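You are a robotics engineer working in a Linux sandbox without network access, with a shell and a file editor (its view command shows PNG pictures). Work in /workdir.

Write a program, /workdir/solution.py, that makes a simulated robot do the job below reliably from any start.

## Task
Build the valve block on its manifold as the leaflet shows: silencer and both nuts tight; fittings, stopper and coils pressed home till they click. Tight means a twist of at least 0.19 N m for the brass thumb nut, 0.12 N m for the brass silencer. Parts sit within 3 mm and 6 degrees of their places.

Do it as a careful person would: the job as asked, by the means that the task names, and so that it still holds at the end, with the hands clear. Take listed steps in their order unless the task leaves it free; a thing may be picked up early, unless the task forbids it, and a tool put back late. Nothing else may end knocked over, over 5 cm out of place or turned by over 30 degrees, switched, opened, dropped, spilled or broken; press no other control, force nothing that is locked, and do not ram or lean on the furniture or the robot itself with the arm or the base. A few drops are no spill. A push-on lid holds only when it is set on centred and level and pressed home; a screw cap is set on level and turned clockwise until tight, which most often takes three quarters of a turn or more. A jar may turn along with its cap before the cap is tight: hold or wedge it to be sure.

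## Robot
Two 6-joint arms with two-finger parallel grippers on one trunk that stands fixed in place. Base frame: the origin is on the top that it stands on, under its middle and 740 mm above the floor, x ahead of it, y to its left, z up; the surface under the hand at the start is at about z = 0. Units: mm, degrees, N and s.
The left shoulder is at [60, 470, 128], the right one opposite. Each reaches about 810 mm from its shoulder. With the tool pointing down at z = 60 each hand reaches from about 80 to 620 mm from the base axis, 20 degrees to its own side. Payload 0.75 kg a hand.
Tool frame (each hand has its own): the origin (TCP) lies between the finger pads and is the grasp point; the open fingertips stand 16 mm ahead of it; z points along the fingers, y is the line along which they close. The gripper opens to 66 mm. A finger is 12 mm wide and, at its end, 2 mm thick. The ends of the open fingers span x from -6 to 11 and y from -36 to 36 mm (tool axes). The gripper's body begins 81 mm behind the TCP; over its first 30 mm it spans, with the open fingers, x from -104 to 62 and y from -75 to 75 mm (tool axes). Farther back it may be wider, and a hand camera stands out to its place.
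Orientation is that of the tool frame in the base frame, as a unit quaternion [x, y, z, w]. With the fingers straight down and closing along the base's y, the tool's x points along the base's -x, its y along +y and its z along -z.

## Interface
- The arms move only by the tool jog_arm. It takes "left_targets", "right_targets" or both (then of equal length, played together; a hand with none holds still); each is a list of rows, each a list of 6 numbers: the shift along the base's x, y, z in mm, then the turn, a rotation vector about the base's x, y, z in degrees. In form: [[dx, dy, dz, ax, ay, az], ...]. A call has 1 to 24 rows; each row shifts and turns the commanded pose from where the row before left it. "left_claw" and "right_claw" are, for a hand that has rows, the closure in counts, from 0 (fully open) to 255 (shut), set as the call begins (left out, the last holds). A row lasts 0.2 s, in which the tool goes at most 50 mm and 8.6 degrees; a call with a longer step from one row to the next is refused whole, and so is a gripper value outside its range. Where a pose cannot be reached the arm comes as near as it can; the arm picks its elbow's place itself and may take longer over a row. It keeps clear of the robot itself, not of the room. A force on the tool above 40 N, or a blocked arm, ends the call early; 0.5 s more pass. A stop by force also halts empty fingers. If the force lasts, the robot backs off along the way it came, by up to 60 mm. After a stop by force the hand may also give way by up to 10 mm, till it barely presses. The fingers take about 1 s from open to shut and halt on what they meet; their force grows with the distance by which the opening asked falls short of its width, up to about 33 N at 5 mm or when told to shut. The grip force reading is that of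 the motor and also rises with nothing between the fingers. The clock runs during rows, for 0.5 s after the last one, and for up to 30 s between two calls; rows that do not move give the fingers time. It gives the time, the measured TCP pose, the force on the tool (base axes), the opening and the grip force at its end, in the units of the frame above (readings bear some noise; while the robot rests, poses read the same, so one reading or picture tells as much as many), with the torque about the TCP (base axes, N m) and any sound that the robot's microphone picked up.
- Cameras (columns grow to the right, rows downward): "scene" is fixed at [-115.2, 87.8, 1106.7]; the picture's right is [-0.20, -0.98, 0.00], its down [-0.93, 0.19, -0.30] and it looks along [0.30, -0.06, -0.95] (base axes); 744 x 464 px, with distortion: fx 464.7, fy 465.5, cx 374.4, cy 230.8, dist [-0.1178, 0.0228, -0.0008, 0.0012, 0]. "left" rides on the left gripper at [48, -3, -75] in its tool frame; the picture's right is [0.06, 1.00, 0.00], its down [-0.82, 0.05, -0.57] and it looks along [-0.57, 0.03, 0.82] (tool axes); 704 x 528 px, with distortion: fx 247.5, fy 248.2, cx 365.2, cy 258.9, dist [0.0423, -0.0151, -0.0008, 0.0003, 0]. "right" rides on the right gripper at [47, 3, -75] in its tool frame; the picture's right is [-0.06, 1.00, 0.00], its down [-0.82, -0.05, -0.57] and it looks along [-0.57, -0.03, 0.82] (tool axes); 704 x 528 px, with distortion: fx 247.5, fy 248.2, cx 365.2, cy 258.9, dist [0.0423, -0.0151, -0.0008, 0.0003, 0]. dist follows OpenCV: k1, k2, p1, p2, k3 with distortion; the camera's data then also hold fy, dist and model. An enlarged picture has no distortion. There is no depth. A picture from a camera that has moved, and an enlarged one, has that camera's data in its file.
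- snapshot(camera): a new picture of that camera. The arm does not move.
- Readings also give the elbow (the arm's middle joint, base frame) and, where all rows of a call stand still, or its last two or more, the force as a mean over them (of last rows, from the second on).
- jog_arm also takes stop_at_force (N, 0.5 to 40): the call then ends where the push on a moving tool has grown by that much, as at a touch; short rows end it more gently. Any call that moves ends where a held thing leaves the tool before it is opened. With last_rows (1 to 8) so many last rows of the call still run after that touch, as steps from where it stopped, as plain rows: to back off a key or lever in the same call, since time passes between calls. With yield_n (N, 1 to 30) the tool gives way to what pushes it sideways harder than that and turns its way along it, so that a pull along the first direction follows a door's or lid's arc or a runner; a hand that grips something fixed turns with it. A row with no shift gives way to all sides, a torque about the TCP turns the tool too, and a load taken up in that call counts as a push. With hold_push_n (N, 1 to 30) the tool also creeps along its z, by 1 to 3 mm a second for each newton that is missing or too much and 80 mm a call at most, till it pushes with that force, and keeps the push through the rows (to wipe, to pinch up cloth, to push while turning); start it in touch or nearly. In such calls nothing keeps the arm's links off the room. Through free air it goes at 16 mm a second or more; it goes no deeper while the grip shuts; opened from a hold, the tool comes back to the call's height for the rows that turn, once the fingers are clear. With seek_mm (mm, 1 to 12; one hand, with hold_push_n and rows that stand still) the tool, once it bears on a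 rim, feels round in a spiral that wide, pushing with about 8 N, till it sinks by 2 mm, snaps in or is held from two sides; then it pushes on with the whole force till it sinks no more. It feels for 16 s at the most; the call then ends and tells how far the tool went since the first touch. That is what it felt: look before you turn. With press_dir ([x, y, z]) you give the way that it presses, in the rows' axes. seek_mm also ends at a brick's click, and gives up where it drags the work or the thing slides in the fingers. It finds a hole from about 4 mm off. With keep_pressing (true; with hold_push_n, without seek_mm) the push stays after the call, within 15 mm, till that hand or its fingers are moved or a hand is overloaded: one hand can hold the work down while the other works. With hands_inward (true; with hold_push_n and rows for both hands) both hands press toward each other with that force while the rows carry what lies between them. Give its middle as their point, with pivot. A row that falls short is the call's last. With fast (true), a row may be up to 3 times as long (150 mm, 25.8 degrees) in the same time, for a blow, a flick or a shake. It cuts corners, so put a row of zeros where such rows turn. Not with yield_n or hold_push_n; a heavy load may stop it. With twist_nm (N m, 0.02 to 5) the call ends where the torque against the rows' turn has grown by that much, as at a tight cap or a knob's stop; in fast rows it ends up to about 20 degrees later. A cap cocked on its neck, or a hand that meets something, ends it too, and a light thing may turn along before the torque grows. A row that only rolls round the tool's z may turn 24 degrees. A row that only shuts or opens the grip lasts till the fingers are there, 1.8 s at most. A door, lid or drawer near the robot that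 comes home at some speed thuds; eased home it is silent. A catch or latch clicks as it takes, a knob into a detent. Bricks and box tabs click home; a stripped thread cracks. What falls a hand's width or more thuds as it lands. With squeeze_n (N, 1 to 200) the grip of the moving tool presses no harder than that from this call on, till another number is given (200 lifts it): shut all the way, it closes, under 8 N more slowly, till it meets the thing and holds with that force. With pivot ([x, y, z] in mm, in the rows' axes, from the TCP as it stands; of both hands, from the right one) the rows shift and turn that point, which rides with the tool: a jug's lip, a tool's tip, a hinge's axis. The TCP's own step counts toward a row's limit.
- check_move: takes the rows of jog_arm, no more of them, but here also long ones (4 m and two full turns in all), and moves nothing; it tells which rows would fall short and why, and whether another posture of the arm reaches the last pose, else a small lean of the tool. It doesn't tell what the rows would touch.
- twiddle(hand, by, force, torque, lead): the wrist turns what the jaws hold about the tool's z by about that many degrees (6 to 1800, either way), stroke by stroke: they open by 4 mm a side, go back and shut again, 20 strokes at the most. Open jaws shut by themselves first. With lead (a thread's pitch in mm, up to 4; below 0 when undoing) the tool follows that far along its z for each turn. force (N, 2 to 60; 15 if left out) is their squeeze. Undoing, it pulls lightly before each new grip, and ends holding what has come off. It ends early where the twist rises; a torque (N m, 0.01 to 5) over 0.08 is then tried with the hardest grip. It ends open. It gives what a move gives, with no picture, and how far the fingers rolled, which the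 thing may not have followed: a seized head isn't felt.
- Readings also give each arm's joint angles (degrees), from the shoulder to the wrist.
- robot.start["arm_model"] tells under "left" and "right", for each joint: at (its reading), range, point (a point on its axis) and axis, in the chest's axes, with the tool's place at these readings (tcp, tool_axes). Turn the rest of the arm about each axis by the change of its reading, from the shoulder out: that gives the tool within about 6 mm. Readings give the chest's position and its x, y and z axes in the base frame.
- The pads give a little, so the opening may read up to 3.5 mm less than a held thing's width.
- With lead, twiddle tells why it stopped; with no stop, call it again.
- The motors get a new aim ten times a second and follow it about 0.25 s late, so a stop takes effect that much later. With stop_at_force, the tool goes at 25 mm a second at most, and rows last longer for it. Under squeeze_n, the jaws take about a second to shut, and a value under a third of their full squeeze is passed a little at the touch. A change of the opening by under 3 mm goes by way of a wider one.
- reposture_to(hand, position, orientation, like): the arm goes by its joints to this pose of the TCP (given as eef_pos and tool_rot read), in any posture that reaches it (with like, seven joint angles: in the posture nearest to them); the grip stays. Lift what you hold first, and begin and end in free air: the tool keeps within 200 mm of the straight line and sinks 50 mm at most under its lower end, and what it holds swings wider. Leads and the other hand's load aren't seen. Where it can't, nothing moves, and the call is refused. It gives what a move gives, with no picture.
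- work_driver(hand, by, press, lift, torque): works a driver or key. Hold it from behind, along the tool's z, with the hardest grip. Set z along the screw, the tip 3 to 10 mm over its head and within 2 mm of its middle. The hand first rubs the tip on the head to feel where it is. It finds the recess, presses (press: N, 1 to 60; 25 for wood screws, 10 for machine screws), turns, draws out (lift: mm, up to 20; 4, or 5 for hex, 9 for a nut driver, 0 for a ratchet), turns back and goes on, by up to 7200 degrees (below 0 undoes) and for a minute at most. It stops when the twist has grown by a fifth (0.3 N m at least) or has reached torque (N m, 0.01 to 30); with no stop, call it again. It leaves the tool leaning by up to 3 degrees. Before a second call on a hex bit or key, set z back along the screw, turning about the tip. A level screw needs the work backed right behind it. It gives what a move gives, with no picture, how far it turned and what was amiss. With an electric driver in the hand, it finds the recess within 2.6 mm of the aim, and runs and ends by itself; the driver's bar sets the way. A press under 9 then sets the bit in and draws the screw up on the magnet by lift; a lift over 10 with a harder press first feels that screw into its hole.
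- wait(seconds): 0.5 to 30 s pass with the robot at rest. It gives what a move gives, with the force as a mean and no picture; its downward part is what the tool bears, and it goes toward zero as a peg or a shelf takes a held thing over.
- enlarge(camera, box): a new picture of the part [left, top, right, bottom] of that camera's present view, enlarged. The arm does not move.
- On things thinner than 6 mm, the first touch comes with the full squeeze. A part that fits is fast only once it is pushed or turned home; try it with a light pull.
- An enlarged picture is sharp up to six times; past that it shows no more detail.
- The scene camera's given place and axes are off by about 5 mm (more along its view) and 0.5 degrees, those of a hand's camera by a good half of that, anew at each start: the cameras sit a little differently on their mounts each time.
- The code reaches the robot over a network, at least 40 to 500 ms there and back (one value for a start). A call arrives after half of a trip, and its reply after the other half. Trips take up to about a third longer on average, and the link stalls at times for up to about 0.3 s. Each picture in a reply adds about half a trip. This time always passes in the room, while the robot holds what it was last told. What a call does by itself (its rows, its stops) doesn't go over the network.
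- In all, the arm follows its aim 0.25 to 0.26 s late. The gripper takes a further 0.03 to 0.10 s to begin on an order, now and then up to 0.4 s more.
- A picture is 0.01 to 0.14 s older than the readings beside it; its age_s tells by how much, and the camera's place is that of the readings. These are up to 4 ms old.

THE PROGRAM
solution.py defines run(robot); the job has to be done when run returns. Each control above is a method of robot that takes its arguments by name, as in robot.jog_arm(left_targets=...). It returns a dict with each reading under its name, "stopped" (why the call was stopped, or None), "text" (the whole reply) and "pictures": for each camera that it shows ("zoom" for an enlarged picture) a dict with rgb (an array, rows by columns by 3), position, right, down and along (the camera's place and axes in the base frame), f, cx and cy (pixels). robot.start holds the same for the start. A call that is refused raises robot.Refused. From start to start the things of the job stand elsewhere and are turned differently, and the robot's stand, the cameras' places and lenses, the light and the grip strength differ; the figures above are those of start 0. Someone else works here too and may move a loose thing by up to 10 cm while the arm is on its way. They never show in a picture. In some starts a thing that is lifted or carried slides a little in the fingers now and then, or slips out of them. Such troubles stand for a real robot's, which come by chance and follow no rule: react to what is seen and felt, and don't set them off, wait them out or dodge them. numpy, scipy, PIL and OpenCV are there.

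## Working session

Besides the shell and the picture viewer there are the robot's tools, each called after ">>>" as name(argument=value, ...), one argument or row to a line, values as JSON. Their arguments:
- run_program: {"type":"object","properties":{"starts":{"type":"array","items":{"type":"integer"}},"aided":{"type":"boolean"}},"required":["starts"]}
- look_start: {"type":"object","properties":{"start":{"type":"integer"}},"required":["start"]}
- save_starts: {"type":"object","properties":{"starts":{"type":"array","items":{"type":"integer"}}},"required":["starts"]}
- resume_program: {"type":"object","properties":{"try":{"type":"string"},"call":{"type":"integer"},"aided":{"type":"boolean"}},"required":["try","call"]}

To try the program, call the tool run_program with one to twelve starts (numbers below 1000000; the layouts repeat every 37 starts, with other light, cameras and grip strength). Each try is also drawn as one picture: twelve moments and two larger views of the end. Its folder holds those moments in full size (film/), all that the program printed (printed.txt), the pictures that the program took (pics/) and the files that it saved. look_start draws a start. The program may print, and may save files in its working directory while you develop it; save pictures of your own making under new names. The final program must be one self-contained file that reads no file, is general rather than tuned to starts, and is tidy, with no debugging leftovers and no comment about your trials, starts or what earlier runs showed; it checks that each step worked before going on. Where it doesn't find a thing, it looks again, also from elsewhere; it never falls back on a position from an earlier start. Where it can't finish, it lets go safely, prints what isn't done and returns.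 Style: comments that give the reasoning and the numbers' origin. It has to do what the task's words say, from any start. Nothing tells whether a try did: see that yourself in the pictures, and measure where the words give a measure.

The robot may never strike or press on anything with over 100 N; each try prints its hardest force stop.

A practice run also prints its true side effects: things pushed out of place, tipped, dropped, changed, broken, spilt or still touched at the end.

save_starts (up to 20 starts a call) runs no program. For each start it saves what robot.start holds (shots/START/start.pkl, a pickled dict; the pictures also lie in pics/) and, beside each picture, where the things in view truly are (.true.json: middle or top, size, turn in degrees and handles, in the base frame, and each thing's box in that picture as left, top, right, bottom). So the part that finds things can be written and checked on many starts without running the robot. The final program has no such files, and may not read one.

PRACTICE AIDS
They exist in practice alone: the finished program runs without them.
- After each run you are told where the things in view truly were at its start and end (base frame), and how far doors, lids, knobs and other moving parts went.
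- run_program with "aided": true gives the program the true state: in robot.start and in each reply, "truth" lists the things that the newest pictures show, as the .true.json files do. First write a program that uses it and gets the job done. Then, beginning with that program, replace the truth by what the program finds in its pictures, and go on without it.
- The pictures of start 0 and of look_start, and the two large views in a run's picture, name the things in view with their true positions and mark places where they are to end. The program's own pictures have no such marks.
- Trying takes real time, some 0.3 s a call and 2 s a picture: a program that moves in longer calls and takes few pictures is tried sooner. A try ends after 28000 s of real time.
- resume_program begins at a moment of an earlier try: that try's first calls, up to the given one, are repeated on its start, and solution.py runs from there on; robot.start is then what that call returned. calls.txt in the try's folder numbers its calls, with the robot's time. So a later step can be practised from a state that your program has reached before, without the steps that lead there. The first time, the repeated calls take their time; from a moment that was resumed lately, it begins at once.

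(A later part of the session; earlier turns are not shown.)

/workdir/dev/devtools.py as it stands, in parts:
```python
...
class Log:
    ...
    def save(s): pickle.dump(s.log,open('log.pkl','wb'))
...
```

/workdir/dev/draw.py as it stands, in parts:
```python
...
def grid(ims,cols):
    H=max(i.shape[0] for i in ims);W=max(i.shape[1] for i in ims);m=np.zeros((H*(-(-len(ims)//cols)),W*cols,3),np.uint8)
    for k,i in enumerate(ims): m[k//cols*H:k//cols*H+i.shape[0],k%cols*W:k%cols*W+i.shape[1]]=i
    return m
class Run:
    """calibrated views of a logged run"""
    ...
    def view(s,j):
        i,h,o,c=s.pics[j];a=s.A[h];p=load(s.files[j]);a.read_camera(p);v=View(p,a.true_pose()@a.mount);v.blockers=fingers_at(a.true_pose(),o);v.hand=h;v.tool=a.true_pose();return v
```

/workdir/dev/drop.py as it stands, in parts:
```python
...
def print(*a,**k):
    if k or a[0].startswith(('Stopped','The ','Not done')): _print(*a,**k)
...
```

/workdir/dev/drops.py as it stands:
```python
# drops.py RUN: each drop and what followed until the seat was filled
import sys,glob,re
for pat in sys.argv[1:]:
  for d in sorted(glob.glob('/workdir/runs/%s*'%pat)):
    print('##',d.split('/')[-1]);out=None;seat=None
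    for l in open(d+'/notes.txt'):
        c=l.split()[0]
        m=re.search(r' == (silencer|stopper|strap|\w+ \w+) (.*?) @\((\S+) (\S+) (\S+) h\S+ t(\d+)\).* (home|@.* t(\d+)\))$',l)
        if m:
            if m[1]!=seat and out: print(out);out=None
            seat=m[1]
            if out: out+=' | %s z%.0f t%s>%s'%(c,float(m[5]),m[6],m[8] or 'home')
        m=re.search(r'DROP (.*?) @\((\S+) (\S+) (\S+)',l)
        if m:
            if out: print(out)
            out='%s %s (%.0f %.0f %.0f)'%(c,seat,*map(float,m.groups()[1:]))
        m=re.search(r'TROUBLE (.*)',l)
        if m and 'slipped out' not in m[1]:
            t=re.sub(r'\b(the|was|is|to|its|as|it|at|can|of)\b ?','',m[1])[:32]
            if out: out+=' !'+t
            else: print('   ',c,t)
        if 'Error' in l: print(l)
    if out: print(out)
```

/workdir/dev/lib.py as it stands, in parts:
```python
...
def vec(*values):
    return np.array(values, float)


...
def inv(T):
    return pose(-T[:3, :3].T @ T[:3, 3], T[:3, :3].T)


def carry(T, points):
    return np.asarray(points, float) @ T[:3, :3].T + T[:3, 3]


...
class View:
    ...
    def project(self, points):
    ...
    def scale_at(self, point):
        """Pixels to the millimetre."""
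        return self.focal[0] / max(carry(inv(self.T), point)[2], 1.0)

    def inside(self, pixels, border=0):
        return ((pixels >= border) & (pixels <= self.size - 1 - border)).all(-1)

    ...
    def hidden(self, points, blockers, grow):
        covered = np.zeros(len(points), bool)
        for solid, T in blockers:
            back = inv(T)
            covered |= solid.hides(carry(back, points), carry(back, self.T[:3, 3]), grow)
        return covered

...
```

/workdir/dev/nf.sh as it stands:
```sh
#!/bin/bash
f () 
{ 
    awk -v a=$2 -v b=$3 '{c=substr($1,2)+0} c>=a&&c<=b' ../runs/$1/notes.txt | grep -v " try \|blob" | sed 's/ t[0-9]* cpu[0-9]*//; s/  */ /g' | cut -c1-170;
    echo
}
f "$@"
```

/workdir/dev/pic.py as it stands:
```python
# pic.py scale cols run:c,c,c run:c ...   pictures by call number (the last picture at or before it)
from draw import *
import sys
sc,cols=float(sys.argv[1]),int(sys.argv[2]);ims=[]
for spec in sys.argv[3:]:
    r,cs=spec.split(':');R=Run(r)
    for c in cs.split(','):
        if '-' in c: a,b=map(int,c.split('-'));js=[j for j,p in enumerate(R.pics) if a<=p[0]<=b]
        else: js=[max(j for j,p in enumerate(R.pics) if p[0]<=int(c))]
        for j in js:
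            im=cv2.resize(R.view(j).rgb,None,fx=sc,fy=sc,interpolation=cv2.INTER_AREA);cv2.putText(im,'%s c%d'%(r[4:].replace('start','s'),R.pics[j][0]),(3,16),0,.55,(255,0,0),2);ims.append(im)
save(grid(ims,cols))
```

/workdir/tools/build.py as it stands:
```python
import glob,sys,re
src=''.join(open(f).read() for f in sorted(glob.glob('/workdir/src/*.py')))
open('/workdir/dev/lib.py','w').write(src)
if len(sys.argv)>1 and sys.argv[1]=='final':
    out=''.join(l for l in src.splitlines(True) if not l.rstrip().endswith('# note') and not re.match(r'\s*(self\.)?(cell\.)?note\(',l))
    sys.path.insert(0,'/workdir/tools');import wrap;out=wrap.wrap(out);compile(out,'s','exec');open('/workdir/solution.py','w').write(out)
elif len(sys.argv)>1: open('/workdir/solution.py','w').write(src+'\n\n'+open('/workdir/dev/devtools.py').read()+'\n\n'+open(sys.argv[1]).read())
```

>>> resume_program(
  try="042_start326",
  call=976,
  aided=true,
)

```text
start 326: the program ran to its end; ended at 1750 s after 147 calls; force stops 0; side effects: none; picture: runs/046_start326/film.png
truly, at the start (base frame, mm): orange seal plate middle [137.0, 101.0, 4.0], turned -119.0 degrees; orange seal plate middle [355.0, -33.0, 4.0], turned -3.0 degrees; orange seal plate middle [262.0, 166.0, 4.0], turned -52.0 degrees; orange seal plate middle [96.0, 280.0, 4.0], turned -97.0 degrees; blue valve middle [188.0, 202.0, 23.0], turned 110.0 degrees; green valve middle [104.0, 161.0, 23.0], turned -73.0 degrees; yellow valve middle [-6.0, 122.0, 23.0], turned -17.0 degrees; white blanking block middle [529.0, 212.0, 14.0], turned -54.0 degrees; clamping strap middle [359.0, 243.0, 5.0], turned 101.0 degrees; black coil middle [184.0, -65.0, 13.0], turned 71.0 degrees; black coil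 middle [305.0, -189.0, 13.0], turned 175.0 degrees; black coil middle [68.0, -252.0, 13.0], turned 103.0 degrees; brass thumb nut middle [4.0, -253.0, 9.0], turned 106.0 degrees; brass thumb nut middle [76.0, -324.0, 9.0], turned 80.0 degrees; blue air fitting middle [408.0, -102.0, 16.0], turned -101.0 degrees; blue air fitting middle [277.0, -386.0, 16.0], turned -84.0 degrees
truly, at the end (base frame, mm): orange seal plate middle [261.0, 43.0, 30.0], turned 91.0 degrees; orange seal plate middle [261.0, 1.0, 30.0], turned -89.0 degrees; orange seal plate middle [261.0, -41.0, 30.0], turned -90.0 degrees; orange seal plate middle [261.0, -83.0, 30.0], turned -89.0 degrees; blue valve middle [261.0, 43.0, 57.0], turned -90.0 degrees; green valve middle [261.0, 1.0, 57.0], turned -90.0 degrees; yellow valve middle [261.0, -41.0, 57.0], turned -90.0 degrees; white blanking block middle [261.0, -83.0, 48.0], turned -90.0 degrees; clamping strap middle [249.0, -19.0, 67.0], turned 90.0 degrees; black coil middle [277.0, 1.0, 75.0], turned 73.0 degrees; black coil middle [277.0, 43.0, 75.0], turned -108.0 degrees; black coil middle [277.0, -41.0, 75.0], turned -103.0 degrees; brass thumb nut middle [249.0, 80.0, 87.0], turned 77.0 degrees; brass thumb nut middle [249.0, -120.0, 87.0], turned 68.0 degrees; blue air fitting middle [213.0, -41.0, 32.0], turned 140.0 degrees; blue air fitting middle [213.0, 43.0, 32.0], turned -25.0 degrees
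Trying the coil 3 again: the coil does not lie as it seemed to.
```

```bash
cd /workdir && cp -r src bak/src_046 && python3 tools/build.py dev/drop3.py
```

```text
(no output)
```

>>> run_program(
  starts=[320,321,327,328,329,330,331,332],
  aided=true,
)

```text
start 320: the program ran to its end; ended at 1521 s after 912 calls; force stops 0; side effects: none; picture: runs/047_start320/film.png
truly, at the start (base frame, mm): orange seal plate middle [254.0, 100.0, 4.0], turned 31.0 degrees; orange seal plate middle [356.0, 215.0, 4.0], turned 169.0 degrees; orange seal plate middle [330.0, 365.0, 4.0], turned -107.0 degrees; orange seal plate middle [234.0, 459.0, 4.0], turned 108.0 degrees; blue valve middle [418.0, 149.0, 23.0], turned -4.0 degrees; green valve middle [507.0, 111.0, 23.0], turned 34.0 degrees; yellow valve middle [475.0, 421.0, 23.0], turned 82.0 degrees; white blanking block middle [143.0, 71.0, 14.0], turned -110.0 degrees; clamping strap middle [495.0, 275.0, 5.0], turned -96.0 degrees; black coil middle [115.0, -80.0, 13.0], turned 45.0 degrees; black coil middle [472.0, -444.0, 13.0], turned -52.0 degrees; black coil middle [361.0, -276.0, 13.0], turned -106.0 degrees; brass thumb nut middle [471.0, -223.0, 9.0], turned -104.0 degrees; brass thumb nut middle [332.0, -213.0, 9.0], turned -125.0 degrees; blue air fitting middle [475.0, -117.0, 16.0], turned 139.0 degrees; blue air fitting middle [410.0, -249.0, 16.0], turned -37.0 degrees
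truly, at the end (base frame, mm): orange seal plate middle [362.0, 1.0, 30.0], turned 90.0 degrees; orange seal plate middle [361.0, -82.0, 30.0], turned 90.0 degrees; orange seal plate middle [361.0, 43.0, 30.0], turned -90.0 degrees; orange seal plate middle [361.0, -41.0, 30.0], turned -90.0 degrees; blue valve middle [360.0, 43.0, 57.0], turned -90.0 degrees; green valve middle [361.0, 1.0, 57.0], turned -89.0 degrees; yellow valve middle [361.0, -41.0, 57.0], turned -91.0 degrees; white blanking block middle [361.0, -83.0, 48.0], turned -91.0 degrees; clamping strap middle [348.0, -19.0, 67.0], turned -90.0 degrees; black coil middle [376.0, 44.0, 75.0], turned 105.0 degrees; black coil middle [377.0, 2.0, 75.0], turned -49.0 degrees; black coil middle [377.0, -41.0, 75.0], turned -38.0 degrees; brass thumb nut middle [349.0, 80.0, 87.0], turned -44.0 degrees; brass thumb nut middle [349.0, -120.0, 87.0], turned -67.0 degrees; blue air fitting middle [313.0, 1.0, 32.0], turned 67.0 degrees; blue air fitting middle [313.0, -41.0, 32.0], turned -25.0 degrees
Not done: silencer.

start 321: the program ran to its end; ended at 1369 s after 939 calls; force stops 0; side effects: none; picture: runs/047_start321/film.png
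truly, at the start (base frame, mm): orange seal plate middle [261.0, 264.0, 4.0], turned 70.0 degrees; orange seal plate middle [258.0, 20.0, 4.0], turned -117.0 degrees; orange seal plate middle [211.0, 97.0, 4.0], turned -175.0 degrees; orange seal plate middle [289.0, 101.0, 4.0], turned -86.0 degrees; blue valve middle [226.0, -110.0, 23.0], turned 92.0 degrees; green valve middle [118.0, 71.0, 23.0], turned -74.0 degrees; yellow valve middle [135.0, -63.0, 23.0], turned -67.0 degrees; white blanking block middle [93.0, 204.0, 14.0], turned 156.0 degrees; clamping strap middle [415.0, 159.0, 5.0], turned 129.0 degrees; black coil middle [349.0, -322.0, 13.0], turned -53.0 degrees; black coil middle [475.0, -106.0, 13.0], turned 139.0 degrees; black coil middle [121.0, -258.0, 13.0], turned 178.0 degrees; brass thumb nut middle [233.0, -226.0, 9.0], turned -85.0 degrees; brass thumb nut middle [461.0, -25.0, 9.0], turned 101.0 degrees; blue air fitting middle [479.0, -223.0, 16.0], turned -68.0 degrees; blue air fitting middle [325.0, -506.0, 16.0], turned 93.0 degrees
truly, at the end (base frame, mm): orange seal plate middle [361.0, -141.0, 30.0], turned -90.0 degrees; orange seal plate middle [361.0, -99.0, 30.0], turned 90.0 degrees; orange seal plate middle [361.0, -57.0, 30.0], turned -89.0 degrees; orange seal plate middle [361.0, -183.0, 30.0], turned 90.0 degrees; blue valve middle [361.0, -57.0, 57.0], turned -90.0 degrees; green valve middle [361.0, -99.0, 57.0], turned -90.0 degrees; yellow valve middle [361.0, -141.0, 57.0], turned -90.0 degrees; white blanking block middle [361.0, -183.0, 48.0], turned -90.0 degrees; clamping strap middle [349.0, -120.0, 67.0], turned 90.0 degrees; black coil middle [328.0, -309.0, 11.0], turned -89.0 degrees; black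 coil middle [377.0, -99.0, 75.0], turned 95.0 degrees; black coil middle [377.0, -57.0, 75.0], turned -87.0 degrees; brass thumb nut middle [349.0, -20.0, 87.0], turned -84.0 degrees; brass thumb nut middle [349.0, -220.0, 87.0], turned 96.0 degrees; blue air fitting middle [313.0, -141.0, 32.0], turned -175.0 degrees; blue air fitting middle [313.0, -99.0, 32.0], turned 157.0 degrees
Not done: coil 3.

start 327: the program ran to its end; ended at 1695 s after 1131 calls; force stops 0; side effects: none; picture: runs/047_start327/film.png
truly, at the start (base frame, mm): orange seal plate middle [170.0, -284.0, 4.0], turned 5.0 degrees; orange seal plate middle [85.0, 97.0, 4.0], turned -165.0 degrees; orange seal plate middle [373.0, -7.0, 4.0], turned -154.0 degrees; orange seal plate middle [235.0, 269.0, 4.0], turned -90.0 degrees; blue valve middle [140.0, 277.0, 23.0], turned -168.0 degrees; green valve middle [138.0, 11.0, 23.0], turned 107.0 degrees; yellow valve middle [23.0, 242.0, 23.0], turned 11.0 degrees; white blanking block middle [254.0, 146.0, 14.0], turned -124.0 degrees; clamping strap middle [422.0, 240.0, 5.0], turned -154.0 degrees; black coil middle [385.0, -230.0, 13.0], turned -77.0 degrees; black coil middle [401.0, -170.0, 13.0], turned 147.0 degrees; black coil middle [298.0, -581.0, 13.0], turned -21.0 degrees; brass thumb nut middle [122.0, -163.0, 9.0], turned -122.0 degrees; brass thumb nut middle [22.0, -263.0, 9.0], turned 65.0 degrees; blue air fitting middle [359.0, -149.0, 16.0], turned 160.0 degrees; blue air fitting middle [298.0, -386.0, 8.0], turned 93.0 degrees
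truly, at the end (base frame, mm): orange seal plate middle [261.0, -57.0, 30.0], turned 90.0 degrees; orange seal plate middle [261.0, -140.0, 30.0], turned 90.0 degrees; orange seal plate middle [261.0, -99.0, 30.0], turned 90.0 degrees; orange seal plate middle [261.0, -183.0, 30.0], turned 91.0 degrees; blue valve middle [261.0, -57.0, 57.0], turned -90.0 degrees; green valve middle [261.0, -98.0, 57.0], turned -90.0 degrees; yellow valve middle [262.0, -141.0, 57.0], turned -90.0 degrees; white blanking block middle [261.0, -183.0, 48.0], turned -90.0 degrees; clamping strap middle [249.0, -119.0, 67.0], turned 90.0 degrees; black coil middle [277.0, -57.0, 75.0], turned -2.0 degrees; black coil middle [278.0, -141.0, 75.0], turned 162.0 degrees; black coil middle [277.0, -98.0, 75.0], turned -75.0 degrees; brass thumb nut middle [249.0, -20.0, 87.0], turned -136.0 degrees; brass thumb nut middle [249.0, -220.0, 87.0], turned 4.0 degrees; blue air fitting middle [213.0, -57.0, 32.0], turned 141.0 degrees; blue air fitting middle [213.0, -99.0, 32.0], turned 142.0 degrees
The valve block is built.

start 328: the program ran to its end; ended at 1279 s after 864 calls; force stops 0; side effects: none; picture: runs/047_start328/film.png
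truly, at the start (base frame, mm): orange seal plate middle [454.0, 78.0, 4.0], turned 49.0 degrees; orange seal plate middle [410.0, 151.0, 4.0], turned 91.0 degrees; orange seal plate middle [391.0, 271.0, 4.0], turned 46.0 degrees; orange seal plate middle [339.0, 456.0, 4.0], turned -154.0 degrees; blue valve middle [172.0, -65.0, 23.0], turned 117.0 degrees; green valve middle [164.0, 173.0, 23.0], turned -55.0 degrees; yellow valve middle [188.0, 81.0, 23.0], turned 83.0 degrees; white blanking block middle [496.0, -58.0, 14.0], turned -25.0 degrees; clamping strap middle [497.0, 274.0, 5.0], turned -95.0 degrees; black coil middle [201.0, -416.0, 13.0], turned -44.0 degrees; black coil middle [456.0, -158.0, 13.0], turned 66.0 degrees; black coil middle [466.0, -256.0, 13.0], turned -77.0 degrees; brass thumb nut middle [438.0, -85.0, 9.0], turned -177.0 degrees; brass thumb nut middle [412.0, -194.0, 9.0], turned 85.0 degrees; blue air fitting middle [125.0, -118.0, 16.0], turned -49.0 degrees; blue air fitting middle [521.0, -388.0, 16.0], turned 152.0 degrees
truly, at the end (base frame, mm): orange seal plate middle [361.0, 1.0, 30.0], turned 90.0 degrees; orange seal plate middle [361.0, -41.0, 30.0], turned 90.0 degrees; orange seal plate middle [361.0, 43.0, 30.0], turned 90.0 degrees; orange seal plate middle [362.0, -83.0, 30.0], turned 90.0 degrees; blue valve middle [361.0, 43.0, 57.0], turned -90.0 degrees; green valve middle [361.0, 1.0, 57.0], turned -91.0 degrees; yellow valve middle [361.0, -41.0, 57.0], turned -90.0 degrees; white blanking block middle [361.0, -83.0, 48.0], turned 90.0 degrees; clamping strap middle [348.0, -19.0, 67.0], turned -90.0 degrees; black coil middle [377.0, -41.0, 75.0], turned -60.0 degrees; black coil middle [376.0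, 1.0, 75.0], turned 20.0 degrees; black coil middle [378.0, 43.0, 75.0], turned 29.0 degrees; brass thumb nut middle [349.0, -120.0, 87.0], turned -147.0 degrees; brass thumb nut middle [349.0, 80.0, 87.0], turned 131.0 degrees; blue air fitting middle [313.0, 43.0, 32.0], turned -80.0 degrees; blue air fitting middle [313.0, 1.0, 32.0], turned 97.0 degrees
The valve block is built.

start 329: the program ran to its end; ended at 1807 s after 1343 calls; force stops 0; side effects: none; picture: runs/047_start329/film.png
truly, at the start (base frame, mm): orange seal plate middle [455.0, 41.0, 4.0], turned -169.0 degrees; orange seal plate middle [346.0, 231.0, 4.0], turned -2.0 degrees; orange seal plate middle [269.0, 286.0, 4.0], turned 37.0 degrees; orange seal plate middle [101.0, 284.0, 4.0], turned 166.0 degrees; blue valve middle [415.0, 174.0, 23.0], turned 14.0 degrees; green valve middle [209.0, 121.0, 23.0], turned 153.0 degrees; yellow valve middle [109.0, 55.0, 23.0], turned 60.0 degrees; white blanking block middle [98.0, 158.0, 14.0], turned -146.0 degrees; clamping strap middle [426.0, 341.0, 5.0], turned -17.0 degrees; black coil middle [467.0, -361.0, 13.0], turned -28.0 degrees; black coil middle [205.0, 37.0, 13.0], turned 135.0 degrees; black coil middle [427.0, -315.0, 13.0], turned 40.0 degrees; brass thumb nut middle [412.0, -54.0, 9.0], turned -143.0 degrees; brass thumb nut middle [457.0, -113.0, 9.0], turned -1.0 degrees; blue air fitting middle [372.0, -273.0, 16.0], turned 149.0 degrees; blue air fitting middle [288.0, -152.0, 16.0], turned 54.0 degrees
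truly, at the end (base frame, mm): orange seal plate middle [311.0, 9.0, 30.0], turned -90.0 degrees; orange seal plate middle [311.0, 51.0, 30.0], turned 90.0 degrees; orange seal plate middle [311.0, -33.0, 30.0], turned 89.0 degrees; orange seal plate middle [311.0, 94.0, 30.0], turned -90.0 degrees; blue valve middle [310.0, 93.0, 57.0], turned -90.0 degrees; green valve middle [311.0, 51.0, 57.0], turned -90.0 degrees; yellow valve middle [311.0, 10.0, 57.0], turned -90.0 degrees; white blanking block middle [311.0, -33.0, 48.0], turned -90.0 degrees; clamping strap middle [298.0, 31.0, 67.0], turned -90.0 degrees; black coil middle [326.0, 94.0, 75.0], turned 91.0 degrees; black coil middle [327.0, 10.0, 75.0], turned -177.0 degrees; black coil middle [327.0, 52.0, 75.0], turned 40.0 degrees; brass thumb nut middle [299.0, 130.0, 87.0], turned -131.0 degrees; brass thumb nut middle [299.0, -70.0, 87.0], turned -91.0 degrees; blue air fitting middle [263.0, 93.0, 32.0], turned -174.0 degrees; blue air fitting middle [263.0, 9.0, 32.0], turned -106.0 degrees
The valve block is built.

start 330: the program ran to its end; ended at 1242 s after 881 calls; force stops 0; side effects: none; picture: runs/047_start330/film.png
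truly, at the start (base frame, mm): orange seal plate middle [132.0, 52.0, 4.0], turned -16.0 degrees; orange seal plate middle [436.0, 209.0, 4.0], turned 9.0 degrees; orange seal plate middle [203.0, 326.0, 4.0], turned 30.0 degrees; orange seal plate middle [475.0, 400.0, 4.0], turned 24.0 degrees; blue valve middle [523.0, 212.0, 23.0], turned -48.0 degrees; green valve middle [461.0, 91.0, 23.0], turned 164.0 degrees; yellow valve middle [210.0, 20.0, 23.0], turned 75.0 degrees; white blanking block middle [135.0, 321.0, 14.0], turned 147.0 degrees; clamping strap middle [247.0, 246.0, 5.0], turned -171.0 degrees; black coil middle [474.0, -432.0, 13.0], turned -83.0 degrees; black coil middle [414.0, -334.0, 13.0], turned 160.0 degrees; black coil middle [461.0, -118.0, 13.0], turned -60.0 degrees; brass thumb nut middle [398.0, -242.0, 9.0], turned 94.0 degrees; brass thumb nut middle [190.0, -243.0, 9.0], turned -75.0 degrees; blue air fitting middle [331.0, -427.0, 16.0], turned -177.0 degrees; blue air fitting middle [161.0, -288.0, 16.0], turned -81.0 degrees
truly, at the end (base frame, mm): orange seal plate middle [361.0, -83.0, 30.0], turned -89.0 degrees; orange seal plate middle [361.0, 1.0, 30.0], turned 90.0 degrees; orange seal plate middle [361.0, 43.0, 30.0], turned 90.0 degrees; orange seal plate middle [361.0, -41.0, 30.0], turned 90.0 degrees; blue valve middle [361.0, 43.0, 57.0], turned -90.0 degrees; green valve middle [361.0, 1.0, 57.0], turned -90.0 degrees; yellow valve middle [361.0, -41.0, 57.0], turned -90.0 degrees; white blanking block middle [361.0, -83.0, 48.0], turned -90.0 degrees; clamping strap middle [349.0, -19.0, 67.0], turned 90.0 degrees; black coil middle [377.0, -41.0, 75.0], turned -75.0 degrees; black coil middle [377.0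, 43.0, 75.0], turned -93.0 degrees; black coil middle [377.0, 1.0, 75.0], turned -105.0 degrees; brass thumb nut middle [349.0, 80.0, 87.0], turned 156.0 degrees; brass thumb nut middle [349.0, -120.0, 87.0], turned -75.0 degrees; blue air fitting middle [313.0, 43.0, 32.0], turned -117.0 degrees; blue air fitting middle [313.0, -41.0, 32.0], turned -67.0 degrees
Not done: silencer.

start 331: the program ran to its end; ended at 1866 s after 1000 calls; force stops 0; side effects: valve coil0 on the floor; picture: runs/047_start331/film.png
truly, at the start (base frame, mm): orange seal plate middle [385.0, 175.0, 4.0], turned 180.0 degrees; orange seal plate middle [234.0, 197.0, 4.0], turned 119.0 degrees; orange seal plate middle [118.0, 21.0, 4.0], turned 141.0 degrees; orange seal plate middle [215.0, -83.0, 4.0], turned 92.0 degrees; blue valve middle [315.0, 209.0, 23.0], turned -170.0 degrees; green valve middle [486.0, 52.0, 23.0], turned 170.0 degrees; yellow valve middle [379.0, 58.0, 23.0], turned 25.0 degrees; white blanking block middle [376.0, 352.0, 14.0], turned -167.0 degrees; clamping strap middle [440.0, 100.0, 5.0], turned -88.0 degrees; black coil middle [417.0, -148.0, 13.0], turned -60.0 degrees; black coil middle [88.0, -152.0, 13.0], turned -140.0 degrees; black coil middle [262.0, -232.0, 13.0], turned -9.0 degrees; brass thumb nut middle [472.0, -164.0, 9.0], turned -138.0 degrees; brass thumb nut middle [217.0, -172.0, 9.0], turned -157.0 degrees; blue air fitting middle [463.0, -235.0, 16.0], turned -39.0 degrees; blue air fitting middle [357.0, -288.0, 16.0], turned 41.0 degrees
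truly, at the end (base frame, mm): orange seal plate middle [361.0, -183.0, 30.0], turned 89.0 degrees; orange seal plate middle [361.0, -141.0, 30.0], turned -90.0 degrees; orange seal plate middle [361.0, -57.0, 30.0], turned 90.0 degrees; orange seal plate middle [361.0, -99.0, 30.0], turned 90.0 degrees; blue valve middle [361.0, -57.0, 57.0], turned -90.0 degrees; green valve middle [361.0, -99.0, 57.0], turned -90.0 degrees; yellow valve middle [361.0, -141.0, 57.0], turned -90.0 degrees; white blanking block middle [361.0, -183.0, 48.0], turned -90.0 degrees; clamping strap middle [348.0, -121.0, 67.0], turned 90.0 degrees; black coil middle [377.0, -57.0, 75.0], turned -63.0 degrees; black coil middle [377.0, -99.0, 75.0], turned -80.0 degrees; brass thumb nut middle [349.0, -220.0, 87.0], turned -122.0 degrees; brass thumb nut middle [349.0, -20.0, 87.0], turned -160.0 degrees; blue air fitting middle [313.0, -57.0, 32.0], turned 7.0 degrees; blue air fitting middle [313.0, -141.0, 32.0], turned -70.0 degrees; blue air fitting middle [313.0, -99.0, 32.0], turned -49.0 degrees
Not done: coil 3.

start 332: the program ran to its end; ended at 1677 s after 985 calls; force stops 0; side effects: none; picture: runs/047_start332/film.png
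truly, at the start (base frame, mm): orange seal plate middle [200.0, 45.0, 4.0], turned -71.0 degrees; orange seal plate middle [331.0, 112.0, 4.0], turned -75.0 degrees; orange seal plate middle [475.0, 204.0, 4.0], turned -177.0 degrees; orange seal plate middle [333.0, 263.0, 4.0], turned -88.0 degrees; blue valve middle [306.0, 192.0, 23.0], turned 58.0 degrees; green valve middle [222.0, 253.0, 23.0], turned -164.0 degrees; yellow valve middle [276.0, 359.0, 23.0], turned 1.0 degrees; white blanking block middle [130.0, 61.0, 14.0], turned 16.0 degrees; clamping strap middle [406.0, 89.0, 5.0], turned -83.0 degrees; black coil middle [119.0, -52.0, 13.0], turned 24.0 degrees; black coil middle [78.0, -176.0, 13.0], turned 145.0 degrees; black coil middle [244.0, -506.0, 13.0], turned -110.0 degrees; brass thumb nut middle [408.0, -261.0, 9.0], turned 156.0 degrees; brass thumb nut middle [373.0, -204.0, 9.0], turned 20.0 degrees; blue air fitting middle [232.0, -24.0, 16.0], turned -164.0 degrees; blue air fitting middle [236.0, -148.0, 16.0], turned 58.0 degrees
truly, at the end (base frame, mm): orange seal plate middle [311.0, -49.0, 30.0], turned -90.0 degrees; orange seal plate middle [311.0, -91.0, 30.0], turned 90.0 degrees; orange seal plate middle [311.0, -133.0, 30.0], turned -90.0 degrees; orange seal plate middle [311.0, -7.0, 30.0], turned -90.0 degrees; blue valve middle [311.0, -7.0, 57.0], turned -91.0 degrees; green valve middle [311.0, -49.0, 57.0], turned -91.0 degrees; yellow valve middle [311.0, -91.0, 57.0], turned -90.0 degrees; white blanking block middle [311.0, -133.0, 48.0], turned 90.0 degrees; clamping strap middle [298.0, -69.0, 67.0], turned -90.0 degrees; black coil middle [327.0, -91.0, 75.0], turned 50.0 degrees; black coil middle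 [327.0, -7.0, 75.0], turned -140.0 degrees; black coil middle [327.0, -49.0, 75.0], turned -95.0 degrees; brass thumb nut middle [299.0, 30.0, 87.0], turned -173.0 degrees; brass thumb nut middle [299.0, -170.0, 87.0], turned 79.0 degrees; blue air fitting middle [263.0, -49.0, 32.0], turned -82.0 degrees; blue air fitting middle [263.0, -91.0, 32.0], turned -101.0 degrees
The valve block is built.
```

```bash
cd /workdir/dev && python3 drops.py 047 2>&1 | cut -c1-260 | grep -v "^c[0-9]* [a-z0-9 ]* ([-0-9 ]*) | c[0-9]* z-\?[0-9] t0>home$"; for s in 320 330; do ./nf.sh 047_start$s 60 260 | grep -v "sight\|centred" | awk '/GAVE UP/{print;exit}{print}' | cut -c1-170; done;  ./nf.sh 047_start321 800 1000 | grep -v "sight\|centred" | tail -22 | cut -c1-170
```

```text
## 047_start320
    c84 silencer gone from place
c95 silencer (87 -123 21) | c111 z42 t180>100 !no silencer be made out place | c129 z42 t180>100 !no silencer be made out place | c139 z43 t180>100 !no silencer be made out place | c149 z42 t180>100 !no silencer be made out place | c158 z43 t180>100 !no silenc
c219 fitting 2 (110 -85 12) | c228 z7 t91>90 | c246 z7 t90>0 | c266 z0 t0>home
c316 fitting 3 (37 -208 27) | c324 z8 t90>0 | c344 z0 t0>home
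c512 seal 4 (13 17 128) | c531 z25 t0>home
    c556 blue valve does not lie seemed 
## 047_start321
c107 silencer (54 -191 109) | c116 z14 t101>100 | c134 z15 t100>home
c221 fitting 2 (-19 6 62) | c242 z33 t91>0 !fitting does not lie seemed  | c249 z34 t92>0 | c269 z-1 t0>home
c298 fitting 3 (110 -62 16) | c310 z6 t90>90 | c328 z7 t90>0 | c348 z0 t0>home
c377 stopper (125 -189 15) | c394 z6 t90>0 | c414 z0 t0>home
    c886 coil does not lie seemed 
    c892 coil does not lie seemed 
    c902 coil does not lie seemed 
    c909 coil does not lie seemed 
    c915 coil does not lie seemed 
    c926 coil does not lie seemed 
    c933 coil does not lie seemed 
    c936 GAVE UP coil 3
## 047_start327
c165 fitting 1 (12 32 60) | c181 z26 t0>home
c211 fitting 2 (54 -101 63) | c219 z8 t92>0 | c239 z0 t0>home
    c269 fitting does not lie seemed 
    c295 fitting does not lie seemed 
c351 stopper (-189 -12 16) | c372 z6 t89>0 | c394 z0 t0>home
c558 seal 4 (-35 394 20) | c567 z0 t0>0 | c585 z0 t0>home
c1026 coil 2 (134 -54 16) | c1036 z11 t90>0 | c1056 z0 t0>home
    c1103 coil does not lie seemed 
## 047_start328
c80 silencer (70 -275 123) | c97 z15 t101>100 | c114 z17 t102>100 | c132 z15 t100>home
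c224 fitting 2 (110 -367 15) | c235 z6 t87>0 | c254 z0 t0>home
c281 fitting 3 (-9 -190 64) | c289 z7 t91>home
c323 stopper (-19 -284 13) | c332 z6 t91>90 !stopper gone from place | c339 z7 t90>0 | c360 z0 t0>home
c505 seal 4 (5 412 109) | c516 z-0 t0>0 | c534 z0 t0>home
## 047_start329
c108 silencer (-131 -14 55) | c164 z14 t101>100 | c187 z15 t100>home
c261 fitting 2 (-31 -33 116) | c279 z34 t92>90 | c299 z-0 t0>home
c335 fitting 3 (-56 169 18) | c345 z7 t92>90 | c364 z7 t90>0 | c383 z0 t0>home
c414 stopper (-46 -64 25) | c699 z6 t90>90 | c719 z7 t90>0 | c737 z0 t0>home
c882 seal 3 (-16 -52 89) | c901 z26 t0>home
    c923 seal gone from place
    c1066 fingers stopped 6 mm from their 
c1124 coil 1 (-106 65 78) | c1171 z-0 t0>0 | c1192 z0 t0>home
c1275 coil 3 (55 462 95) | c1303 z10 t91>0 | c1322 z0 t0>home
## 047_start330
c121 silencer (45 -27 107) !no silencer found !GAVE UP silencer
    c434 fingers shut 0 mm on seal
## 047_start331
c94 silencer (-68 -407 140) | c106 z16 t101>home
c288 stopper (94 -236 99) | c296 z6 t91>90 | c315 z7 t90>0 | c335 z0 t0>home
c433 seal 3 (-22 195 99) | c449 z-1 t0>0 | c467 z0 t0>home
c829 coil 2 (-15 -18 107) | c854 z73 t1>home
c885 coil 3 (14 -21 114) !no coil found !GAVE UP coil 3
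## 047_start332
c100 silencer (0 -218 18) | c108 z15 t101>100 | c126 z15 t100>home !left arm stopped: pose out reach | c136 z15 t101>home !left arm stopped on way: pose ou | c143 z15 t101>home !left arm stopped on way: pose ou | c150 z15 t101>100 | c171 z15 t100>home
c228 fitting 2 (-47 20 23) | c244 z16 t0>home
c274 fitting 3 (-47 -22 44) | c306 z7 t89>home !fitting does not lie seemed  | c314 z8 t92>90 | c332 z7 t90>0 | c352 z0 t0>home
c453 seal 3 (122 212 97) | c470 z-1 t0>0 | c488 z0 t0>home
c522 seal 4 (68 160 99) | c530 z-0 t0>0 | c548 z0 t0>home
c82 == silencer silencer @(519.0 -191.1 -1.6 h0 t0) right lean 10.00 w 23.60 cost 18.44 home
c84 TROUBLE the silencer is gone from its place
c87 == silencer silencer @(445.2 -145.6 13.6 h154 t98) right lean 100.00 w 23.60 cost 111.10 @(248.8 -70.8 15.3 h150 t100)
c90 pinpoint silencer 0.72 0.94 @(448.3 -144.4 10.5 h158 t89) [-2.13 -0.86 -0.04 0. -8.12 3.98]
c93 gripped silencer [ 0.05 1.15 -0.93] 22.50 31.80
c95 DROP silencer @(87.4 -122.7 21.0 h160 t81)
c97 TROUBLE the silencer slipped out of the fingers
c111 study silencer 4 1.61 1.66 0.66 370 @(417.2 -119.0 43.9 h-132 t180)
c111 == silencer silencer @(416.6 -119.7 42.2 h180 t180) right lean 150.00 w 23.60 cost 136.34 @(219.2 191.2 15.3 h60 t100)
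c114 pinpoint silencer 0.52 -4.09 @(417.4 -119.3 39.1 h180 t180) [ 0.74 0.41 -3.06 0.03 0.01 0. ]
c114 TROUBLE no silencer is to be made out at its place
c129 study silencer 4 1.63 1.69 0.69 373 @(417.3 -119.0 43.9 h-82 t180)
c129 == silencer silencer @(417.5 -119.9 42.3 h-180 t180) right lean 150.00 w 23.60 cost 137.52 @(219.2 191.2 15.3 h60 t100)
c132 pinpoint silencer 0.47 -4.03 @(417.1 -119.3 38.9 h-180 t180) [-0.41 0.58 -3.39 -0.06 0.05 -0. ]
c132 TROUBLE no silencer is to be made out at its place
c139 == silencer silencer @(417.9 -119.2 43.0 h-180 t180) right lean 150.00 w 23.60 cost 137.99 @(219.2 191.2 15.3 h60 t100)
c142 pinpoint silencer 0.52 -4.26 @(417.3 -119.4 39.3 h-180 t180) [-0.62 -0.11 -3.72 0.04 0.03 0. ]
c142 TROUBLE no silencer is to be made out at its place
c149 == silencer silencer @(417.6 -120.4 42.1 h-180 t180) right lean 150.00 w 23.60 cost 137.66 @(219.2 191.2 15.3 h60 t100)
c152 pinpoint silencer 0.48 -4.16 @(417.3 -119.4 38.4 h-180 t180) [-0.33 0.99 -3.71 0.03 -0.02 0. ]
c152 TROUBLE no silencer is to be made out at its place
c158 == silencer silencer @(416.4 -118.1 43.3 h-180 t180) right lean 150.00 w 23.60 cost 136.60 @(219.2 191.2 15.3 h60 t100)
c161 pinpoint silencer 0.56 -4.22 @(417.2 -119.3 39.0 h-180 t180) [ 0.86 -1.25 -4.22 -0.05 0.01 0. ]
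c161 TROUBLE no silencer is to be made out at its place
c164 TROUBLE GAVE UP silencer
c113 == silencer silencer @(460.7 -181.6 0.2 h0 t0) right lean 10.00 w 23.60 cost 17.88 home
c116 pinpoint silencer 0.70 0.94 @(460.4 -181.5 -0.6 h-0 t0) [-0.35 0.18 -0.77 -0.08 -0.11 0. ]
c119 gripped silencer [-0.58 0.55 -0.46] 22.50 33.00
c121 DROP silencer @(44.9 -27.0 107.2 h31 t1)
c123 TROUBLE the silencer slipped out of the fingers
c143 study silencer 4 0.44 1.25 0.21 632 @(341.0 97.1 47.6 h66 t28)
c182 study silencer 4 0.40 1.25 0.27 293 @(432.3 -108.3 50.9 h-14 t133)
c223 TROUBLE no silencer was found
c223 TROUBLE GAVE UP silencer
c886 pinpoint coil 0.69 0.75 @(353.5 -310.5 11.1 h-180 t92) [-0.46 -1.78 -0.54 0. 3.92 -0.64]
c886 TROUBLE the coil does not lie as it seemed to
c889 == coil 3 coil @(353.5 -310.5 11.1 h-180 t92) right lean 55.00 w 22 cost 63.12 @(470.0 -180.0 0.0 h90 t0)
c892 pinpoint coil 0.65 0.75 @(353.4 -310.5 10.8 h-180 t92) [ 0.17 0.03 -0.35 0. 0.21 0.04]
c892 TROUBLE the coil does not lie as it seemed to
c899 == coil 3 coil @(329.7 -310.7 9.9 h0 t88) right lean 35.00 w 22 cost 54.30 @(230.0 -150.0 0.0 h150 t0)
c902 pinpoint coil 0.89 0.58 @(352.2 -310.8 10.0 h-179 t89) [-1.58 -0. -0.05 0. -0.01 0.01]
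c902 TROUBLE the coil does not lie as it seemed to
c905 == coil 3 coil @(352.2 -310.8 10.0 h-179 t89) right lean 50.00 w 22 cost 56.60 @(230.0 -120.0 0.0 h0 t0)
c909 pinpoint coil 0.64 0.82 @(352.6 -310.4 10.9 h-180 t94) [-0.41 -0.56 -0.06 0. 4.54 -0.72]
c909 TROUBLE the coil does not lie as it seemed to
c912 == coil 3 coil @(352.6 -310.4 10.9 h-180 t94) right lean 55.00 w 22 cost 68.84 @(470.0 -180.0 0.0 h90 t0)
c915 pinpoint coil 0.63 0.78 @(328.7 -310.6 9.2 h0 t87) [-0.12 -0.01 -0.08 0. -0.43 0.11]
c915 TROUBLE the coil does not lie as it seemed to
c922 == coil 3 coil @(330.2 -310.6 9.4 h0 t87) right lean 35.00 w 22 cost 56.81 @(230.0 -150.0 0.0 h150 t0)
c926 pinpoint coil 0.90 0.59 @(352.2 -310.7 10.1 h-179 t89) [-1.56 -0. -0.07 0. -0.01 -0.02]
c926 TROUBLE the coil does not lie as it seemed to
c929 == coil 3 coil @(352.2 -310.7 10.1 h-179 t89) right lean 50.00 w 22 cost 56.21 @(230.0 -120.0 0.0 h0 t0)
c933 pinpoint coil 0.66 0.82 @(352.3 -310.7 11.0 h-180 t93) [-0.17 -0.19 -0. 0. 4.06 -0.63]
c933 TROUBLE the coil does not lie as it seemed to
c936 TROUBLE GAVE UP coil 3
```

```bash
cd /workdir/dev && python3 pic.py 0.5 4 047_start321:886,892,902,909,915,926 047_start320:114 047_start330:123; ./nf.sh 047_start321 835 886 | cut -c1-150 | tail -12
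```

```text
c872 felt True [-0.46 -2.35 7.52 -0.64 0.99 -0.19] tool [ 0.45 -2.35 0.03] 1 [-0.2 -0. 16.3] [-0.5 -2.3 7.5]
c873 sunk [-0.36 -1.06 3.72 0.2 -0.25 -0.08]
c874 in hand coil 0.69 298 [ 0.02 0.03 -0.07 -0.05 -0.06 0. ] 20.90
c874 before release [ 0.06 -0.72 3.77 0.26 -0.33 -0.04]
c877 pressed True [-0.1 -0.67 -0.88 0.47 -0.51 -0.04] snap
c882 sight 1.00 20 [ 0.08 -0. 0.03 0.04 -0. -0.09]
c882 sight 0.55 150 [ 0.65 -1.17 0.06 0.03 -0.05 -0.13]
c882 height coil 2 0.83 182 0.00 [-0.54 0. -1.01 0.08 1.11 0. ]
c882 == coil 3 coil @(353.1 -312.2 10.8 h-179 t88) right lean 50.00 w 22 cost 49.97 @(230.0 -120.0 0.0 h0 t0)
c886 pinpoint coil 0.69 0.75 @(353.5 -310.5 11.1 h-180 t92) [-0.46 -1.78 -0.54 0. 3.92 -0.64]
c886 TROUBLE the coil does not lie as it seemed to
```

View /tmp/m.png

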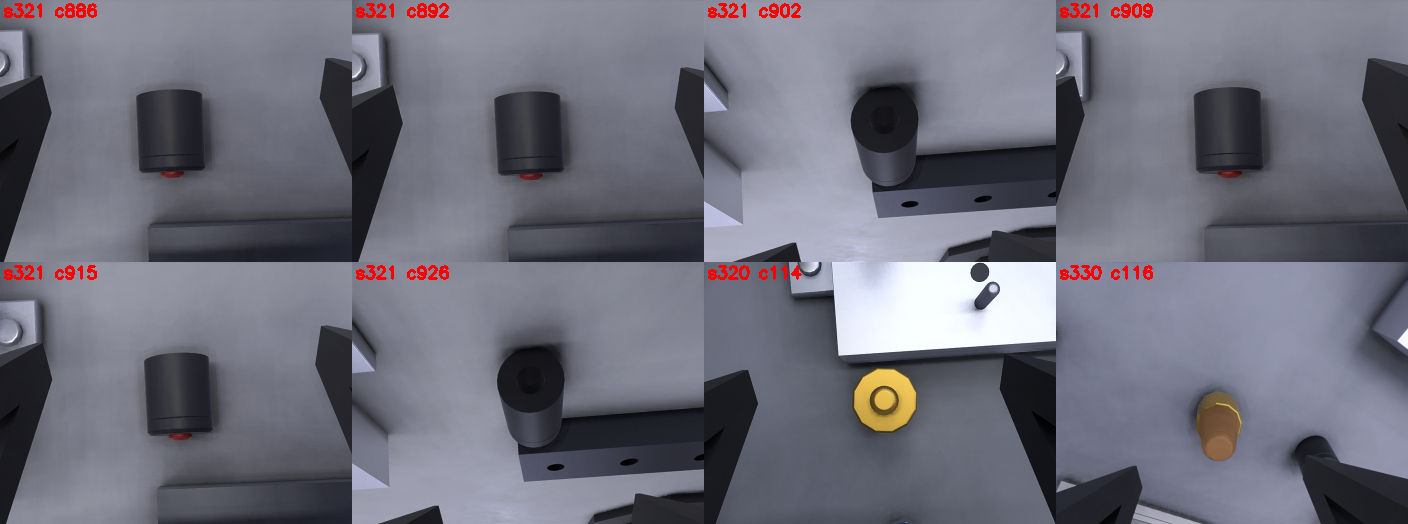

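```bash
cd /workdir/dev && python3 - <<'E'
from PIL import Image
import glob
fs=sorted(glob.glob('/workdir/runs/047_start330/film/*.png'))
ims=[Image.open(fs[k]) for k in (1,5,8,11)]
m=Image.new('RGB',(1280,800))
for k,i in enumerate(ims): m.paste(i,(k%2*640,k//2*400))
m.save('/tmp/a.png');print([fs[k][-12:] for k in (1,5,8,11)])
E
grep "leaflet" ../runs/047_start330/notes.txt | head -2 | cut -c1-200; awk '{c=substr($1,2)+0} c>=123&&c<=223' ../runs/047_start330/notes.txt | grep -v "^c[0-9]* t[0-9]* cpu[0-9]* *study" | sed 's/ t[0-9]* cpu[0-9]*//; s/  */ /g' | cut -c1-140 | grep -i "orange\|silencer" | head -30
```

```text
['m/01_38s.png', '/05_279s.png', '/08_739s.png', '11_1242s.png']
c34 t70 cpu6 leaflet 1.00 104 [np.float64(1.0), np.float64(1.0)] @(547.3 -49.2 7.9 h1 t30)
c123 TROUBLE the silencer slipped out of the fingers
c155 blob orange [130. 324. 15.] 26.82 None
c156 blob orange [204. 341. 15.] 4.12 None
c157 blob orange [218. 318. 15.] 5.58 None
c223 TROUBLE no silencer was found
c223 TROUBLE GAVE UP silencer
```

View /tmp/a.png

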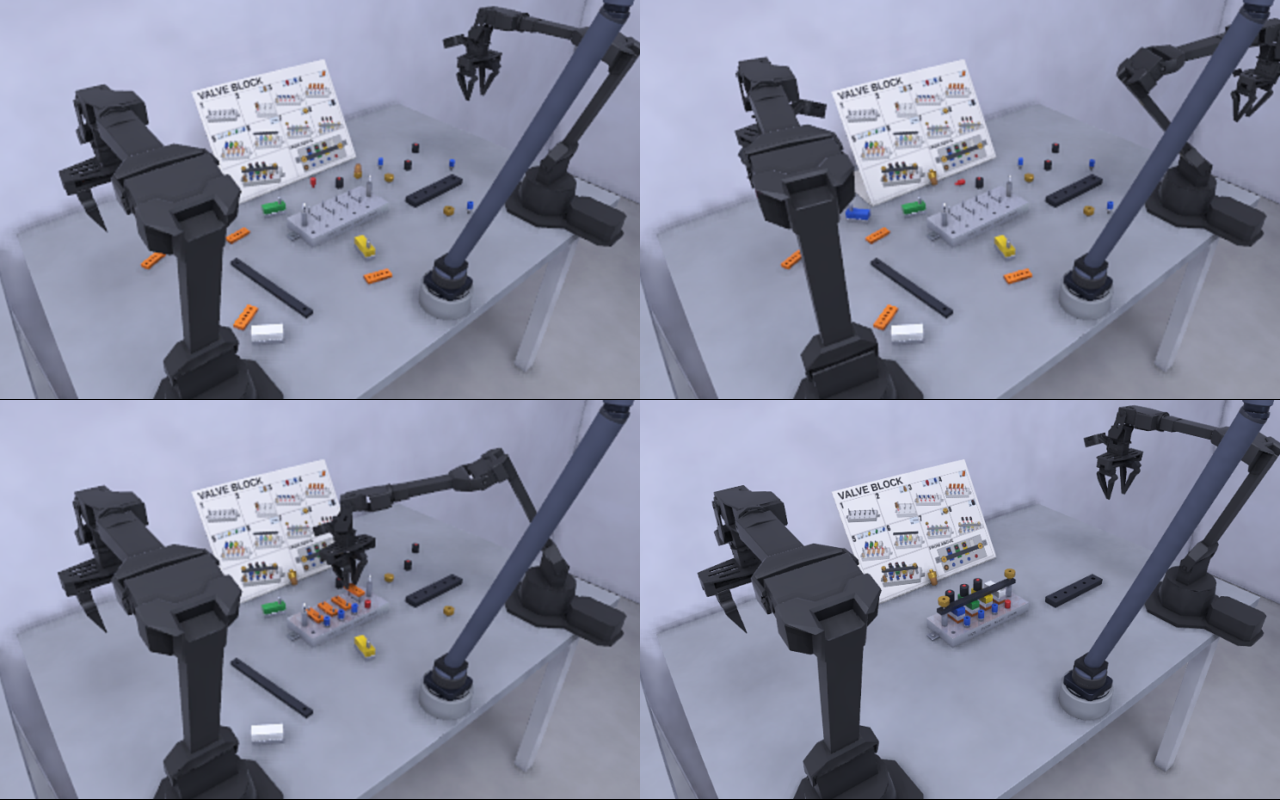

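```bash
cd /workdir/dev && cat near.py | head -20; python3 - <<'E'
from draw import *
R=Run('047_start330');P=vec(535,-45,15);ims=[]
for j,p in enumerate(R.pics):
    if 123<=p[0]<=223:
        v=R.view(j);u=v.project(P)
        if v.inside(u[None]).all() and carry(inv(v.T),P)[2]>50 and not v.hidden(P[None],v.blockers,0).any():
            r=int(70*v.scale_at(P));im=cv2.getRectSubPix(v.rgb,(2*r,2*r),tuple(map(float,u)));im=cv2.resize(im,(300,300),interpolation=cv2.INTER_CUBIC)
            cv2.putText(im,'c%d %s'%(p[0],v.T[:3,3].round()),(3,14),0,.45,(255,0,0),1);ims.append(im)
save(grid(ims[:12],4));print(len(ims))
E
```

```text
# near.py run:call:x,y,z[:radius] ...  crop of the sharpest picture after a call that shows a point (base frame)
from draw import *
import sys
ims=[]
for spec in sys.argv[1:]:
    r,cs,p,*rad=spec.split(':');R=Run(r);a,b=map(int,cs.split('-'));p=vec(*map(float,p.split(',')));rad=float(rad[0]) if rad else 60
    best=[]
    for j,pic in enumerate(R.pics):
        if a<=pic[0]<=b:
            v=R.view(j)
            if v.inside(v.project(p),15) and carry(inv(v.T),p)[2]>0 and not v.hidden(p[None],v.blockers,5)[0]: best.append((v.scale_at(p),j))
    if not best: print('none',spec);continue
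    j=max(best)[1];v=R.view(j);s=v.scale_at(p)*rad;c=v.project(p);k=170/s
    im=cv2.warpAffine(v.rgb,np.array([[k,0,170-k*c[0]],[0,k,170-k*c[1]]]),(340,340),flags=cv2.INTER_AREA);cv2.putText(im,'%s c%d'%(r[4:].replace('start','s'),R.pics[j][0]),(3,16),0,.55,(255,0,0),2);ims.append(im)
save(grid(ims,4))
16
```

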